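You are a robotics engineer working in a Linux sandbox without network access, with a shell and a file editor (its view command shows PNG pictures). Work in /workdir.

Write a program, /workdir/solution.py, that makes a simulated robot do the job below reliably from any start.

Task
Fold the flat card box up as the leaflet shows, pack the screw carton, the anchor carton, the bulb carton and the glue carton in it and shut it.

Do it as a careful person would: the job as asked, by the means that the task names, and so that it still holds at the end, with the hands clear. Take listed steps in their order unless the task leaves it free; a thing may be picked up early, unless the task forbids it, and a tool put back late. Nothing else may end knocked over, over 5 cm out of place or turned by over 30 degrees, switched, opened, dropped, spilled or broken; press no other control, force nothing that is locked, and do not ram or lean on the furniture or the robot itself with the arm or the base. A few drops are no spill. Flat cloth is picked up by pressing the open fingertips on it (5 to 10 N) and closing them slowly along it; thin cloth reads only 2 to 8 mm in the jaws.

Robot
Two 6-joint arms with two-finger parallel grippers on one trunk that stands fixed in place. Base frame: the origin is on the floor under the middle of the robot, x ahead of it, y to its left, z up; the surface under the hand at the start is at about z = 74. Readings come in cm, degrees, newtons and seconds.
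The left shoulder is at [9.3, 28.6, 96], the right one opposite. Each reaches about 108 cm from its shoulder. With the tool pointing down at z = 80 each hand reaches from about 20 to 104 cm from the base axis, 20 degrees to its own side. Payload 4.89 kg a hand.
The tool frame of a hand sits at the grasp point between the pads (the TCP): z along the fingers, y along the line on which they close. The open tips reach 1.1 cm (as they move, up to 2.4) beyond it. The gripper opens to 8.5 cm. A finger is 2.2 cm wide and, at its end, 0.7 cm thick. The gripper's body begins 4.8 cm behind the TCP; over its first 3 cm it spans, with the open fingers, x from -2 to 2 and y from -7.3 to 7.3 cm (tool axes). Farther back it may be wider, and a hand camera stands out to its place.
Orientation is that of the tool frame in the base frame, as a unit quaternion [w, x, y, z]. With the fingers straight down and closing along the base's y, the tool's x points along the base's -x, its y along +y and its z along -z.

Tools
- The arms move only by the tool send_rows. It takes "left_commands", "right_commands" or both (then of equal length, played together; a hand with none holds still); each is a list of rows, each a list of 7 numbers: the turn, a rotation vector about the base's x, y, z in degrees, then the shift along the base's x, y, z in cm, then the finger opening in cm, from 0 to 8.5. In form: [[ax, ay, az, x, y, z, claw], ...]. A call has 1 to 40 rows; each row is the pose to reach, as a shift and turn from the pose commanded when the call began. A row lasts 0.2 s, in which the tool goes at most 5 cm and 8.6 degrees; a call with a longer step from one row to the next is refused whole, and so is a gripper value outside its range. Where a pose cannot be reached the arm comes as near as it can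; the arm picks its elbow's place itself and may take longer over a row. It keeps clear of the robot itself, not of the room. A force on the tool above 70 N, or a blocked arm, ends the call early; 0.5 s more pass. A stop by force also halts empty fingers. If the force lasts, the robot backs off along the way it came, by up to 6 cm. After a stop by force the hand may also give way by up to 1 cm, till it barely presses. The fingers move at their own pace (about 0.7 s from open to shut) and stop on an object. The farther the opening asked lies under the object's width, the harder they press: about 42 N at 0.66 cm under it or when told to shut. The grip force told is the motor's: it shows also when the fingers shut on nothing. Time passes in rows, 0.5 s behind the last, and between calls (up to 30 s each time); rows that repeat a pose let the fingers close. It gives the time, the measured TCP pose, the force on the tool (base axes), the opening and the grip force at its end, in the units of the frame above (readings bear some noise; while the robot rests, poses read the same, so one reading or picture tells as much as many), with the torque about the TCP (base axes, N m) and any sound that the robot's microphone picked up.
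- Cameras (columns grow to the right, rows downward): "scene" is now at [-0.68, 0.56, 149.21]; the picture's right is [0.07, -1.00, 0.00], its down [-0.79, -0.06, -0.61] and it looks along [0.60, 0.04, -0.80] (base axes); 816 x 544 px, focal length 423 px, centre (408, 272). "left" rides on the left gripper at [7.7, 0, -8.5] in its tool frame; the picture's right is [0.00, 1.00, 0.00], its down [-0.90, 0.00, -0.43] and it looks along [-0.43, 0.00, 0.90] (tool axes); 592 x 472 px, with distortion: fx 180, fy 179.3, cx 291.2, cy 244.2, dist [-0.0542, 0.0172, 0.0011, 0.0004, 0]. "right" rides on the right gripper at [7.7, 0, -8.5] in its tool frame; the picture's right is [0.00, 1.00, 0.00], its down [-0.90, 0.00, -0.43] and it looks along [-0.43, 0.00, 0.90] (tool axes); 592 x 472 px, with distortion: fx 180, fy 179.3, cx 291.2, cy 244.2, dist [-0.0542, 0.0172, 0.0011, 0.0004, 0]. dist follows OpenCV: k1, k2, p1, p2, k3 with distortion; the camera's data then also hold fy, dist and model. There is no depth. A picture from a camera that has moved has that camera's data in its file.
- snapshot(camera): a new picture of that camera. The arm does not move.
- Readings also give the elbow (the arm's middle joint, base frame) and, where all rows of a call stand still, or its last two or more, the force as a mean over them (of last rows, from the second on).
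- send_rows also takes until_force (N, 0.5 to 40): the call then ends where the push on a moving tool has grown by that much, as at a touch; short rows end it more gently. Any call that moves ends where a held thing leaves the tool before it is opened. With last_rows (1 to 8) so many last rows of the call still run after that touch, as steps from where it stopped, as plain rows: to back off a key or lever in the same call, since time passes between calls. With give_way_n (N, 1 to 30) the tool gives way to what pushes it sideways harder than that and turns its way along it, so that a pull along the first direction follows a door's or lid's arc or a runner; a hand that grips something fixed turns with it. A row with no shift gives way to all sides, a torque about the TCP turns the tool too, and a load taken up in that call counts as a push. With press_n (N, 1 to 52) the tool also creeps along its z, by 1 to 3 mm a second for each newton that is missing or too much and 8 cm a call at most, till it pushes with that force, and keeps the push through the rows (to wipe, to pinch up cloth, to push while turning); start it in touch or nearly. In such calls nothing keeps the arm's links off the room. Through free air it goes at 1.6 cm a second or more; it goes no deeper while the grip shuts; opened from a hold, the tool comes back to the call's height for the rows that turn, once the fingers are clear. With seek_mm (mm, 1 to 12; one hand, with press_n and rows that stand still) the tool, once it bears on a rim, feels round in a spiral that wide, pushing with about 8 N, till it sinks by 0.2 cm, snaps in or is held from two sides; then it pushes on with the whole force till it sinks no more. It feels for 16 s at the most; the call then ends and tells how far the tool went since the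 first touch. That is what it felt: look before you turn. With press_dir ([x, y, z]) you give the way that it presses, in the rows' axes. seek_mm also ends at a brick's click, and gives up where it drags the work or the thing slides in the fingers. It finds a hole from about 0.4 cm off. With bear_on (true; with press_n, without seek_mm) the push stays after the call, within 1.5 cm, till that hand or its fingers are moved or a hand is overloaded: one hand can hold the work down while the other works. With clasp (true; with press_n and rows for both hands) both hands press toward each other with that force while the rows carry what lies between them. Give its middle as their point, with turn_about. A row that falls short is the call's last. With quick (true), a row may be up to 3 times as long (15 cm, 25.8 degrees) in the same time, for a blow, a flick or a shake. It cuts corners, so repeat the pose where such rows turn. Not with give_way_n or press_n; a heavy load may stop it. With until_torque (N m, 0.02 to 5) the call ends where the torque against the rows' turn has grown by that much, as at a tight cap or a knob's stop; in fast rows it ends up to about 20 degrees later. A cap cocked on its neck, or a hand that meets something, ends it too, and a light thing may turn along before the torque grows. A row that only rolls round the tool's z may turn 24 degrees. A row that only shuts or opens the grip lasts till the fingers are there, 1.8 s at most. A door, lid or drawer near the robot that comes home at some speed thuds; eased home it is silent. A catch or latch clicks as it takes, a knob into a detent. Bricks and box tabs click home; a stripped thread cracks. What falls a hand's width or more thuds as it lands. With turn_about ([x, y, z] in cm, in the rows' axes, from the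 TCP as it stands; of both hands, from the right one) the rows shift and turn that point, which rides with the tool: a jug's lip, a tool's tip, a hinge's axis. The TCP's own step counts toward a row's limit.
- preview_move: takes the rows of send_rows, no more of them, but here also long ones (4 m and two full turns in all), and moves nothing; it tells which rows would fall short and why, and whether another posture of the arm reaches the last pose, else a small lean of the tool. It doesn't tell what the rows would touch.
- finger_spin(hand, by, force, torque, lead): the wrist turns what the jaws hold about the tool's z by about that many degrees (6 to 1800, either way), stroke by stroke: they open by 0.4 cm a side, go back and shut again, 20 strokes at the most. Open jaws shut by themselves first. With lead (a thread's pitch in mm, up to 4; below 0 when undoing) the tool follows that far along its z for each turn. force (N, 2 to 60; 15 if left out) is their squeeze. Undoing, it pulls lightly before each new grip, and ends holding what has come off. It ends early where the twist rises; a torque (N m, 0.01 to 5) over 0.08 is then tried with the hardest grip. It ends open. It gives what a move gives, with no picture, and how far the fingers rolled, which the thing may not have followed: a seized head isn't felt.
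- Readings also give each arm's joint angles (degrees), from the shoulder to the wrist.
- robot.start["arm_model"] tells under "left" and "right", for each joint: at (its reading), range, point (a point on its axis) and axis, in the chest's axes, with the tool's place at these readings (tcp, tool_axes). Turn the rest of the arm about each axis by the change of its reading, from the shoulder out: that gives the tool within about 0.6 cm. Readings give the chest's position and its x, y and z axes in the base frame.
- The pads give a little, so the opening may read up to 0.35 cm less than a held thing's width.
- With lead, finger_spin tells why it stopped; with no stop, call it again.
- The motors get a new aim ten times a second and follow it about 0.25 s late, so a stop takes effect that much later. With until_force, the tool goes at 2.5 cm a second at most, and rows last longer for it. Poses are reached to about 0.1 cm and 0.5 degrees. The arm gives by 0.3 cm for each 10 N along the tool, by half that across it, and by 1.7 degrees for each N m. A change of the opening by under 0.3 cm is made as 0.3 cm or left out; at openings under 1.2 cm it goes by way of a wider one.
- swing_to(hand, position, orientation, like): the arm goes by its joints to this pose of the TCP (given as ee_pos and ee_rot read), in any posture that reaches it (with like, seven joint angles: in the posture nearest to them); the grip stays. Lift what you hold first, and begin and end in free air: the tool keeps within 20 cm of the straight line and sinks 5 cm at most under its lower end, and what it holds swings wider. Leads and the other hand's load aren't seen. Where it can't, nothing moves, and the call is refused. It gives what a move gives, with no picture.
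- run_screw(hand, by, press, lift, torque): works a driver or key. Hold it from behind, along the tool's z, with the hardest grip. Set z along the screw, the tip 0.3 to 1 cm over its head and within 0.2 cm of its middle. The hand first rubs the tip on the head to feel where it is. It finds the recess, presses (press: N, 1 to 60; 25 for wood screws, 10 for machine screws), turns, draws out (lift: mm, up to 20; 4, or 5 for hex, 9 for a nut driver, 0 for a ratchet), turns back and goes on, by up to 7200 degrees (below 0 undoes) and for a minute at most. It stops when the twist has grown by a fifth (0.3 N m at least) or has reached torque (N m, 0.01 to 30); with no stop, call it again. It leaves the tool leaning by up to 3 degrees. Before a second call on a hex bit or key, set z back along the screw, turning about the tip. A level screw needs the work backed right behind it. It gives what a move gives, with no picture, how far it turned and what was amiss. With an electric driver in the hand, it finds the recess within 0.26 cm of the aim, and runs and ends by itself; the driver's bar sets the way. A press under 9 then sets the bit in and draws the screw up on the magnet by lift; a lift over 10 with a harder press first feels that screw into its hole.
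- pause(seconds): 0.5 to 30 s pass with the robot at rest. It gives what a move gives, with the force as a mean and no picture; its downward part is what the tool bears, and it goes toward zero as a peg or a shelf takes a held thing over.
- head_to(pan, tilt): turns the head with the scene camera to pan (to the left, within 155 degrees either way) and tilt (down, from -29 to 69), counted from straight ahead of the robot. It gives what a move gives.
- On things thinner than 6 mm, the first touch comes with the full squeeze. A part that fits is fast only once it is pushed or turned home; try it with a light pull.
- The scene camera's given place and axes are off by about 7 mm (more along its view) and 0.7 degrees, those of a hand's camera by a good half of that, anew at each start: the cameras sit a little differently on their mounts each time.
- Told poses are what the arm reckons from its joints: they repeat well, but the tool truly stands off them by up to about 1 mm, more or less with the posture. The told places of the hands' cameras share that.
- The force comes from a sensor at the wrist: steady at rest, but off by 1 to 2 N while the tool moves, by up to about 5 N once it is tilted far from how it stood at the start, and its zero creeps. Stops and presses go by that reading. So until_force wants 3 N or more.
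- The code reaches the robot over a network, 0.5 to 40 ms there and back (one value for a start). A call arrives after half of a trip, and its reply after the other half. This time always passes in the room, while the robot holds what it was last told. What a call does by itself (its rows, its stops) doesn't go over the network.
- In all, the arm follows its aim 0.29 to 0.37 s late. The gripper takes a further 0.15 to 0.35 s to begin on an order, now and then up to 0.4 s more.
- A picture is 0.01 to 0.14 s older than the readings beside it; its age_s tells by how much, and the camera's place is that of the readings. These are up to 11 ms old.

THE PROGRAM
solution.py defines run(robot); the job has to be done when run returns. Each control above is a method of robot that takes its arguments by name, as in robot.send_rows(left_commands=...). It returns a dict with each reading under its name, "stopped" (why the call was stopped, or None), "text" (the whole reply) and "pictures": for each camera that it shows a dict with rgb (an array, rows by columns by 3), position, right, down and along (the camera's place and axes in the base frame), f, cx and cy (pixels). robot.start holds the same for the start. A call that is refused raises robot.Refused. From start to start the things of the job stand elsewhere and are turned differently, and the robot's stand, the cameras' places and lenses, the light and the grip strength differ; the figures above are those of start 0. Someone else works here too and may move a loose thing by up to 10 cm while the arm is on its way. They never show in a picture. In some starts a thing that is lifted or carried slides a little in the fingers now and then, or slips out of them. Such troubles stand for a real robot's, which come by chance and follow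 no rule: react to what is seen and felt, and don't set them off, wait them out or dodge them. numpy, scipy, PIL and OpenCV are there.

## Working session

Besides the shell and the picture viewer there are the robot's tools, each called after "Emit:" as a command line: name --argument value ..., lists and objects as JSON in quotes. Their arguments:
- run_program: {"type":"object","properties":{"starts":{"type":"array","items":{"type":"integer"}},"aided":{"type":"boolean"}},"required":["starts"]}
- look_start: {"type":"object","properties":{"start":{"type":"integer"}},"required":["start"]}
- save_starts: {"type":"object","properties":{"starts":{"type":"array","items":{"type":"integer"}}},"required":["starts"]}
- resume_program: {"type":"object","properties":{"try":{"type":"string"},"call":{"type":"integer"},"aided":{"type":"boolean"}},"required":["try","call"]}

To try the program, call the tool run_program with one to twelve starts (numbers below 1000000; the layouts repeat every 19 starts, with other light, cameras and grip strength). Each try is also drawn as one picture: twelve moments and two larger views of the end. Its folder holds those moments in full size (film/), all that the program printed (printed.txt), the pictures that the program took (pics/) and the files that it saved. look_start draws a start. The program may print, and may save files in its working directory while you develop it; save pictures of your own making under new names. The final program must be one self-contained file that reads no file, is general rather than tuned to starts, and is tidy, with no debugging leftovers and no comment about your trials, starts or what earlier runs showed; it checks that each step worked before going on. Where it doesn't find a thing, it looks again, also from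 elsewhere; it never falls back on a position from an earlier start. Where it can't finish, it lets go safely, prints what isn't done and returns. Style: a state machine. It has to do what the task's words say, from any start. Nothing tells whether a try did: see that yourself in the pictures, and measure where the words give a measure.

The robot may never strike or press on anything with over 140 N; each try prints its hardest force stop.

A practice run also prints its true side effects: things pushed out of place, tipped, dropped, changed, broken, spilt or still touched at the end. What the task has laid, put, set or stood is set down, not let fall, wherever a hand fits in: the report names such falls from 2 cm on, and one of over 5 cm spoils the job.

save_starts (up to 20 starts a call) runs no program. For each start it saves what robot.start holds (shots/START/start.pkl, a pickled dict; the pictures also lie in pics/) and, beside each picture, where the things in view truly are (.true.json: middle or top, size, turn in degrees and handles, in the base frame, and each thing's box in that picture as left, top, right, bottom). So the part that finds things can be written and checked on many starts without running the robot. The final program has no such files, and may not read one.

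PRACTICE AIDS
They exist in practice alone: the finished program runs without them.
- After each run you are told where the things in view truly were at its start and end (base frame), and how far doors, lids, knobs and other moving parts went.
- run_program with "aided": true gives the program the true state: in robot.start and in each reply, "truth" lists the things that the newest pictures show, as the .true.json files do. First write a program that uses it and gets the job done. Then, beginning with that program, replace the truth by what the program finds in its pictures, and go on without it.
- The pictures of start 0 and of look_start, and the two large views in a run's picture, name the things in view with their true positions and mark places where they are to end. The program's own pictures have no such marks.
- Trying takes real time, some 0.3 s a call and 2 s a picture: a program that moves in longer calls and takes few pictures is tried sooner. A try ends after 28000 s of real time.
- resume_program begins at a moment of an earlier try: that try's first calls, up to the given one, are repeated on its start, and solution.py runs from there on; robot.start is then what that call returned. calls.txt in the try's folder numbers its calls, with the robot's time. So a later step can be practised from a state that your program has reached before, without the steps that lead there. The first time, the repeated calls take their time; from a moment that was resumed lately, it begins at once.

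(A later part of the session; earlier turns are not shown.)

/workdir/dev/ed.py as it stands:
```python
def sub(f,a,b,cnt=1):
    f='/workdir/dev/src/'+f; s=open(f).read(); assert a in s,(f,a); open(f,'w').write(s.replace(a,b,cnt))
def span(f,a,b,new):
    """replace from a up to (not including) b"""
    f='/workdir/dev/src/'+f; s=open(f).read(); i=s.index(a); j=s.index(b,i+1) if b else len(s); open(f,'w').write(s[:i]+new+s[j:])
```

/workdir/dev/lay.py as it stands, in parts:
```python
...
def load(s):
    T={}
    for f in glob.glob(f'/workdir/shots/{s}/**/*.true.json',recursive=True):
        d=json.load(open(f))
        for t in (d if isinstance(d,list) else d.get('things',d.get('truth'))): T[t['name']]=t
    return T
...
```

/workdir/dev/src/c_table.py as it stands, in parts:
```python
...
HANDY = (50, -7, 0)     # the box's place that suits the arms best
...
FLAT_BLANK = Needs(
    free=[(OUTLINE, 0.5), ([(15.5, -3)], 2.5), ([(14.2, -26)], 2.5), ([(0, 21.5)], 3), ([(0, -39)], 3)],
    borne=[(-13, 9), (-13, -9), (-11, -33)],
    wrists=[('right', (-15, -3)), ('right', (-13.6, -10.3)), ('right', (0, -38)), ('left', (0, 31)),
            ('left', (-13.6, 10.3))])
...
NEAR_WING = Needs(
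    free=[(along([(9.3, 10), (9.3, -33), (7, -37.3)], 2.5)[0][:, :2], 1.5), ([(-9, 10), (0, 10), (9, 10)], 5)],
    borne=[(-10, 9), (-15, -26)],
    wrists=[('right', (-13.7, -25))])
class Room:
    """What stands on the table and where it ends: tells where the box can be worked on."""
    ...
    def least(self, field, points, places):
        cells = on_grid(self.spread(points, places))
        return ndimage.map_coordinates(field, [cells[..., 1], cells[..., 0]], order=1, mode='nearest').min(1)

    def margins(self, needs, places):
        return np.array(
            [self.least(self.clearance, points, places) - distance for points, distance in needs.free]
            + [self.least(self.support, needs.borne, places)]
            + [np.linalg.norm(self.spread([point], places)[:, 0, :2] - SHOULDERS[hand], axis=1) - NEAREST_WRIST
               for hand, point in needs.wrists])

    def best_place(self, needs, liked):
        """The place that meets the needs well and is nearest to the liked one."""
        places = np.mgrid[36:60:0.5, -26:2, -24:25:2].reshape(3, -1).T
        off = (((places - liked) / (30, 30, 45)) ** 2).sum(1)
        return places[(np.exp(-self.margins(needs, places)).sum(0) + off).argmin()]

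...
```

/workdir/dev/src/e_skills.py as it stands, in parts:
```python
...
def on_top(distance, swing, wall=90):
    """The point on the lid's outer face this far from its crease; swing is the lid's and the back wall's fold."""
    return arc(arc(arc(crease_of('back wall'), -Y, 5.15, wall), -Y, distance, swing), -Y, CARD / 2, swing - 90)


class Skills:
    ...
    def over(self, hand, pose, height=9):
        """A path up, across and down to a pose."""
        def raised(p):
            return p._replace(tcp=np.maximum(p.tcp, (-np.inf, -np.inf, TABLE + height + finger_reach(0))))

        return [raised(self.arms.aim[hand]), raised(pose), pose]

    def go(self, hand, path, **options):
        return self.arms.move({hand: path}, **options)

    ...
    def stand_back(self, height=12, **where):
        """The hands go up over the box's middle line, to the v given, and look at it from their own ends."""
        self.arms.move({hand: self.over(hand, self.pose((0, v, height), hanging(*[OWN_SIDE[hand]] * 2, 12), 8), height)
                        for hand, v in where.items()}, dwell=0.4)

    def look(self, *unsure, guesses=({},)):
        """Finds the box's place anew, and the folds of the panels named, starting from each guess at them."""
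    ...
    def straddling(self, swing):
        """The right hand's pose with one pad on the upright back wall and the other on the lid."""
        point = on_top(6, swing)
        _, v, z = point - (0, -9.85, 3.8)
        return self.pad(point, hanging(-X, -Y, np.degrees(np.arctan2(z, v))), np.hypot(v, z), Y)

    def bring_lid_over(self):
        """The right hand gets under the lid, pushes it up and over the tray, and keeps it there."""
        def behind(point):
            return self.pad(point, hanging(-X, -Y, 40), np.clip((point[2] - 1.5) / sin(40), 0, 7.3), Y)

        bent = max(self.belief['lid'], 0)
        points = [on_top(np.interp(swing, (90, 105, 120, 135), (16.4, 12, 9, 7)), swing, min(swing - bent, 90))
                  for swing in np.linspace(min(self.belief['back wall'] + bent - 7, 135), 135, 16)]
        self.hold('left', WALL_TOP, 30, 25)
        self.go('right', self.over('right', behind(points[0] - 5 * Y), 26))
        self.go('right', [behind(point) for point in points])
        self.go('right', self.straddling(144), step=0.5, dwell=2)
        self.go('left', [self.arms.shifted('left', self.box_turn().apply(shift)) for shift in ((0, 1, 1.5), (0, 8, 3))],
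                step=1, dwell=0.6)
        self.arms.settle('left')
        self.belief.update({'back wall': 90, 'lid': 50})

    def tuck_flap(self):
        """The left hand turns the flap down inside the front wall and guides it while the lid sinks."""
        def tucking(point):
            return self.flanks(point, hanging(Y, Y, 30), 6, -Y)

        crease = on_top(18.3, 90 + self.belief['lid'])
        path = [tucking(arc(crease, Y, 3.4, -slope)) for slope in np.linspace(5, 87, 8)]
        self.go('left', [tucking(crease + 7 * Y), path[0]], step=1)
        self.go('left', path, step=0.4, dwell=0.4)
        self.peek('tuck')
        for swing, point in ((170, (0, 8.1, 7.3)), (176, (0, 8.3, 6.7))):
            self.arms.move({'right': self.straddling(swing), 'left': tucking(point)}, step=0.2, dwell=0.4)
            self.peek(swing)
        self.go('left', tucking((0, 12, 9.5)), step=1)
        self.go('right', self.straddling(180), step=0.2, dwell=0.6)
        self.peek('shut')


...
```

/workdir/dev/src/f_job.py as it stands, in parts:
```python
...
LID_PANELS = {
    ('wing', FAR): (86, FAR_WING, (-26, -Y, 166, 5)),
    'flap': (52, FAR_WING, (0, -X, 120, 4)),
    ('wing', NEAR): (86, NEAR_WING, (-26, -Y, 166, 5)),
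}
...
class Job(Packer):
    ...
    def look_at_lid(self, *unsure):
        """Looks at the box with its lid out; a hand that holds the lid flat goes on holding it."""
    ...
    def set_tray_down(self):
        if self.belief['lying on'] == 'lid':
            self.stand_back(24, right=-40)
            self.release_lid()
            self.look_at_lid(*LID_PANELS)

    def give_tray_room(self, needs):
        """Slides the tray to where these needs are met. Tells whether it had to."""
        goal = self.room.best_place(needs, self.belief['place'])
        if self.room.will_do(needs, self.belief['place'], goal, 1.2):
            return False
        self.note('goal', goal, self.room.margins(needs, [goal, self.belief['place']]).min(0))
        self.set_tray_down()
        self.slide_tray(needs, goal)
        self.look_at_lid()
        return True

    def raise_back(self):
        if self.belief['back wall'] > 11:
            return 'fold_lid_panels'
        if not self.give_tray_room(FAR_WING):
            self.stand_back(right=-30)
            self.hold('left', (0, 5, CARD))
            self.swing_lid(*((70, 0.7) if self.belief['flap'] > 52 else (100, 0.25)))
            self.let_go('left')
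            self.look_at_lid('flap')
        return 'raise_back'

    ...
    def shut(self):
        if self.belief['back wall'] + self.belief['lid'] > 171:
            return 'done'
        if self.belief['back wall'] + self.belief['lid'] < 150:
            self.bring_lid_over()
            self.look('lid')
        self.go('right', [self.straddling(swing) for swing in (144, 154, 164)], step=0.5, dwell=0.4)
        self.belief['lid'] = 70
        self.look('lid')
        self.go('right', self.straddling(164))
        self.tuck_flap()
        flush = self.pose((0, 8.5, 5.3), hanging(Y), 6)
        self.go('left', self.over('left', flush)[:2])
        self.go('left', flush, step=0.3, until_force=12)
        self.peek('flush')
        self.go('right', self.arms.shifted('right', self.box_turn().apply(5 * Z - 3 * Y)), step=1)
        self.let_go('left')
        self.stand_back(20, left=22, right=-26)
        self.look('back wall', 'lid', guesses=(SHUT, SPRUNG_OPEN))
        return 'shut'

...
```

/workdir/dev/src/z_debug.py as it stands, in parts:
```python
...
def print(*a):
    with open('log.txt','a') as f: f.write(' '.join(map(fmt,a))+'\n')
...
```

```bash
cd /workdir/dev; head -22 ../runs/048_start0/log.txt | cut -c1-150; sed -n 30,62p ../runs/048_start0/calls.txt | cut -c1-110; grep -h lift ../runs/048*/log.txt | awk '{printf "%s/%s/%s/%s ", $2,$3,$4,$5}'
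```

```text
== find_blank #0 t=0
   agree 1720
== make_room #20 t=39
  look #29 (47.7,-7.9,-2.1) off(-0.01,0.05,-0.18) m0.04 
== fold_sides #29 t=60
   over (-0.5,-0.12,-0.3)
  look #51 (47.5,-7.7,-2.1) off(-0.03,0.08,-0.05) m0.04 
   lift -0.04 0.70 25.00 0 (-0.59,-0.22,-0.3)
Setback in folding the sides up: the panel slipped off the finger
== recover #64 t=139
  look #74 (47.3,-7.4,-1.9) off(0.01,0.05,-0.18) m0.03 
== make_room #74 t=156
== fold_sides #74 t=156
   lift -0.28 0.70 35.21 0 (-8.8,0.51,4.0)
   over (-5.4,-2.1,8.6)
  look #97 (47.2,-7.3,-1.7) off(-0.05,0.03,-0.01) m0.03 S-=92 FE-=-38 BE-=-36 
   lift 0.05 0.82 14.55 0 (7.2,-1.6,1.9)
   over (4.2,-0.28,9.4)
  look #121 (47.2,-7.3,-2.0) off(-0.04,0.02,-0.17) m0.04 S+=92 FE+=-36 BE+=-36 
== fold_ears #121 t=263
  look #142 (47.2,-7.3,-1.8) off(-0.03,0.04,-0.15) m0.04 FE+=92/89 FE-=92/89 
  look #162 (47.3,-7.3,-1.9) off(-0.02,0.05,-0.24) m0.03 BE+=93 BE-=91 
30 61.9 s send_rows
31 63.4 s send_rows
32 66.6 s send_rows
33 69.0 s send_rows
34 70.7 s send_rows
35 73.1 s send_rows
36 74.3 s send_rows
37 77.6 s send_rows
38 79.5 s send_rows
39 82.1 s send_rows
40 83.7 s send_rows
41 85.4 s send_rows
42 94.0 s send_rows
43 95.2 s send_rows
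44 97.5 s send_rows
45 99.4 s send_rows
46 100.7 s send_rows
47 101.5 s send_rows
48 104.3 s send_rows
49 104.3 s snapshot
50 104.4 s snapshot
51 104.4 s snapshot
52 106.6 s send_rows
53 108.0 s send_rows
54 111.3 s send_rows
55 113.1 s send_rows
56 114.8 s send_rows
57 117.2 s send_rows
58 118.4 s send_rows
59 121.7 s send_rows
60 123.8 s send_rows
61 126.9 s send_rows
62 132.1 s send_rows
-0.04/0.70/25.00/0 -0.28/0.70/35.21/0 0.05/0.82/14.55/0 0.09/0.70/17.38/0 0.07/0.70/19.36/0 0.03/0.81/15.07/0 0.02/0.82/14.74/0 0.04/1.02/16.85/0.36 -0.06/0.85/14.80/0 0.07/0.70/16.77/0 0.01/0.70/15.30/0 0.02/0.80/14.94/0 0.00/0.92/14.54/0.00 0.04/0.90/14.67/0.17 0.01/0.90/14.92/0.09 0.09/0.70/17.68/0 0.06/0.70/16.07/0 0.07/0.90/15.61/0.07 0.06/0.91/10.66/0.70 0.00/0.93/15.97/0 0.04/0.86/14.11/0.05 0.00/0.70/14.76/0 0.05/0.70/15.51/0 0.05/0.70/17.63/0 0.10/0.70/15.53/0 0.02/0.84/14.76/0.01 -0.01/1.00/15.66/0.39 0.01/0.92/15.88/0.02 0.08/0.81/15.81/0 0.02/0.81/16.26/0 0.06/0.78/15.69/0 0.06/0.87/9.23/0.81 0.01/1.02/17.13/0.13 0.05/0.88/14.77/0.20 -0.02/0.83/14.93/0 0.06/0.92/16.92/0 0.05/0.70/17.19/0 0.07/0.70/15.86/0 0.06/0.91/15.43/0.06 
```

```bash
cd /workdir/dev; cat > t5.py <<'E'
from vt import *
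for d in sorted(glob.glob('../runs/048*')+glob.glob('../runs/046_start16')):
    L=pickle.load(open(d+'/dev.pkl','rb')); st=pickle.loads([h for h in L[1] if h[1]=='fold_sides'][0][2]); R=Room.__new__(Room); R.__dict__.update({k:np.array(v,float) for k,v in st[2].items()}); p=st[1]['place']
    print(d[-8:],p,'support at edge',R.least(R.support,[(-14.3,-3)],p),'margins',R.margins(FLAT_BLANK,p).T,'best',R.best_place(FLAT_BLANK,HANDY),[l.split()[1:4] for l in open(d+'/log.txt') if 'lift' in l][0])
E
python t5.py
```

```text
_start16 [ 45.5  -15.57 -14.26] support at edge [9.66] margins [[ 1.91  0.94  3.64  0.56 21.75  6.    7.44  1.95  2.89 25.58 23.82]] best [ 45.5 -16.  -16. ] ['-0.04', '0.97', '14.63']
8_start0 [47.69 -7.89 -2.12] support at edge [2.47] margins [[ 6.28  4.02  4.08  5.05 20.65  3.65 12.35  7.88 11.47 17.82 19.37]] best [47.5 -8.  -2. ] ['-0.04', '0.70', '25.00']
_start12 [ 49.68 -14.67   2.13] support at edge [4.] margins [[ 4.84  4.41 11.92  4.32 28.71  4.86  8.35  5.67 17.33 20.69 26.5 ]] best [ 49.5 -15.    2. ] ['0.04', '1.02', '16.85']
8_start3 [ 50.51 -13.03  -3.53] support at edge [4.06] margins [[ 3.42  7.2  17.57  5.3  36.14  4.99 10.82  7.05 14.11 23.3  25.09]] best [ 50. -13.   0.] ['0.04', '0.90', '14.67']
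8_start5 [ 42.39 -11.04  -6.46] support at edge [6.34] margins [[ 2.93  1.05  3.61  2.46 22.02  6.25  7.43  2.1   3.83 16.66 18.76]] best [ 42. -11.  -8.] ['0.04', '0.86', '14.11']
8_start6 [ 40.36 -10.44  -2.88] support at edge [3.93] margins [[ 3.2   1.4   2.27  1.92 17.78  4.92  6.06  0.88  4.07 12.85 17.62]] best [ 40. -10.  -4.] ['-0.01', '1.00', '15.66']
8_start7 [ 43.89 -14.9  -11.62] support at edge [7.28] margins [[ 2.75  1.03  6.59  0.33 25.32  4.47  6.35  0.93  2.88 22.5  22.5 ]] best [ 44.5 -15.  -14. ] ['0.05', '0.88', '14.77']
```

```bash
cd /workdir/dev; python - <<'E'
from ed import *
sub('c_table.py',"borne=[(-13, 9), (-13, -9), (-11, -33)]","borne=[(-14, 9), (-17, -3), (-11, -33)]")
sub('c_table.py',"(-15, -26)]","(-16, -26)]")
sub('f_job.py',"self.look_at_lid(*LID_PANELS)","self.look_at_lid()")
sub('f_job.py',"self.look_at_lid('flap')","self.look_at_lid()")
span('f_job.py',"        if self.belief['back wall'] + self.belief['lid'] > 171","        flush =",'''        swing = self.belief['back wall'] + self.belief['lid']
        if swing > 171:
            return 'done'
        if swing < 135:
            self.bring_lid_over()
            self.look()
        else:
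            self.go('right', self.over('right', self.straddling(135), 22))
            self.stand_back(left=20)
        self.go('right', [self.straddling(swing) for swing in (144, 154, 164)], step=0.5, dwell=0.4)
        self.belief.update({'back wall': 89, 'lid': 70})
        self.look()
        self.go('right', self.straddling(164))
        self.tuck_flap()
''')
sub('e_skills.py',"np.linspace(5, 87, 8)]\n        self.go('left', [tucking(crease + 7 * Y), path[0]], step=1)","np.linspace(-25, 87, 10)]\n        self.go('left', [tucking(crease + (0, 8, 2.5)), path[0]], step=1.5)")
sub('e_skills.py',"on_top(18.3, 90 + self.belief['lid'])","on_top(18.3, 160)")
sub('e_skills.py',"{'back wall': 90, 'lid': 50}","{'back wall': 89, 'lid': 48}")
E
cat t1.py; grep -h -A2 "== shut" ../runs/048*/log.txt | grep look | cut -c1-110
```

```text
from vt import *
from lay import load
for s in range(19):
    try: D=pickle.load(open(f'../runs/035_start{s}/views.pkl','rb')); p=D[0][2]
    except: p=pickle.load(open(f'../shots/{s}/start.pkl','rb'))['pictures']['scene']
    T=load(s); tp=true_place(T.values()); v=View('scene',p); B=Belief(); B['place']=tp; B.fit([v],{'scene':(.8,.8,.8,1,1,1)},(16,12,6,3))
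    R=Room(TopView(v,B)); g=R.best_place(FLAT_BLANK,(50,-7,0),range(-24,25,2)); g2=R.best_place(NEAR_WING,g,[g[2]])
    print(s,tp.round(),g,R.margins(FLAT_BLANK,g).min().round(1),'sup',R.least(R.support,[(0,12.5),(0,-12.5)],tp).round(1),'| wing',R.margins(NEAR_WING,g).min().round(1),g2,R.margins(NEAR_WING,g2).ravel().round(1))
  look #409 (50.3,-5.0,2.2) off(-0.07,0.02,-0.51) m0.07 LID=48 
  look #413 (50.4,-4.3,2.3) off(-0.09,0.03,-0.31) m0.05 LID=69 
  look #344 (49.9,-13.6,4.1) off(0.04,0.02,-0.58) m0.06 LID=47 LF=27/64 
  look #348 (49.9,-12.8,3.9) off(0.09,0.05,-0.22) m0.05 LID=68 LF=27/64 
  look #362 (50.2,-11.7,-1.6) off(-0.07,0.04,-0.18) m0.03 LID=49 
  look #366 (50.2,-10.9,-1.8) off(-0.06,0.03,0.01) m0.03 LID=70 
  look #384 (43.1,-24.6,12.5) off(-0.04,-0.04,-0.52) m0.08 LID=48 LF=25/66 
  look #388 (42.9,-23.8,12.5) off(0.01,-0.04,-0.23) m0.12 LID=32/70 LF=25/66 
  look #374 (48.0,-3.2,-3.1) off(-0,-0.03,-0.71) m0.07 LID=47 LF=27/63 
  look #378 (48.1,-2.4,-3.2) off(0.01,0.01,-0.59) m0.09 LID=70 LF=27/63 
  look #376 (44.1,-24.6,10.0) off(-0.03,-0.05,-0.28) m0.07 LID=46 
  look #380 (44.0,-23.6,9.8) off(-0.02,-0.03,-0.16) m0.07 LID=67 
```

```bash
cd /workdir/dev; sed -i 's/,(50,-7,0),range(-24,25,2))/,HANDY)/; s/,g,\[g\[2\]\])/,g)/' t1.py; sed -i '$d' t1.py; cat >> t1.py <<'E'
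    print(s,g,R.margins(FLAT_BLANK,g).min().round(1),R.margins(FLAT_BLANK,g)[5].round(1),g2,R.margins(NEAR_WING,g2).min().round(1),end='; ')
E
python t1.py | sed 's/  */ /g; s/\. / /g'; python build.py
```

```text
0 [ 50 -8 -10.] 1.9 [1.9] [52 -6 -2.] 4.5; 1 [ 45.5 -16 8 ] 1.6 [3.] [ 46.5 -17 14 ] 4.4; 2 [ 45 -10 -2.] 3.4 [5.9] [50 -6 0.] 3.2; 3 [ 52 -14 4.] 3.8 [3.8] [ 53 -14 4.] 6.1; 4 [46 -9 0.] 3.4 [3.4] [48.5 -7 8 ] 4.5; 5 [ 42 -11 -8.] 1.6 [2.7] [ 43.5 -26 12 ] 2.4; 6 [ 40.5 -10 -4 ] 1.3 [2.2] [48 -4 -4.] 1.1; 7 [ 44.5 -15 -14 ] 0.7 [5.1] [ 44.5 -26 10 ] 2.3; 8 [ 51 -18 0.] 3.4 [3.4] [ 53 -18 2.] 5.2; 9 [ 47 -15 0.] 3.0 [8.] [ 49.5 -15 8 ] 4.4; 10 [ 45 -11 -2.] 3.4 [6.4] [49.5 -6 2 ] 3.4; 11 [ 44 -11 0.] 3.0 [5.7] [47.5 -9 10 ] 3.9; 12 [ 51 -16 4.] 2.8 [2.8] [ 51.5 -16 6 ] 5.1; 13 [ 45.5 -12 8 ] 3.0 [4.5] [ 47.5 -13 12 ] 4.3; 14 [ 53 -12 0.] 4.0 [4.] [ 54 -12 2.] 6.5; 15 [ 43 -11 0.] 2.2 [4.2] [ 45.5 -11 14 ] 3.4; 16 [ 45.5 -16 -16 ] 1.0 [5.1] [50.5 -8 -6 ] 1.2; 17 [ 52.5 -10 2 ] 4.4 [4.4] [ 53.5 -10 2 ] 6.3; 18 [ 48 -12 2.] 4.3 [4.9] [ 50.5 -12 6 ] 4.7; 
```

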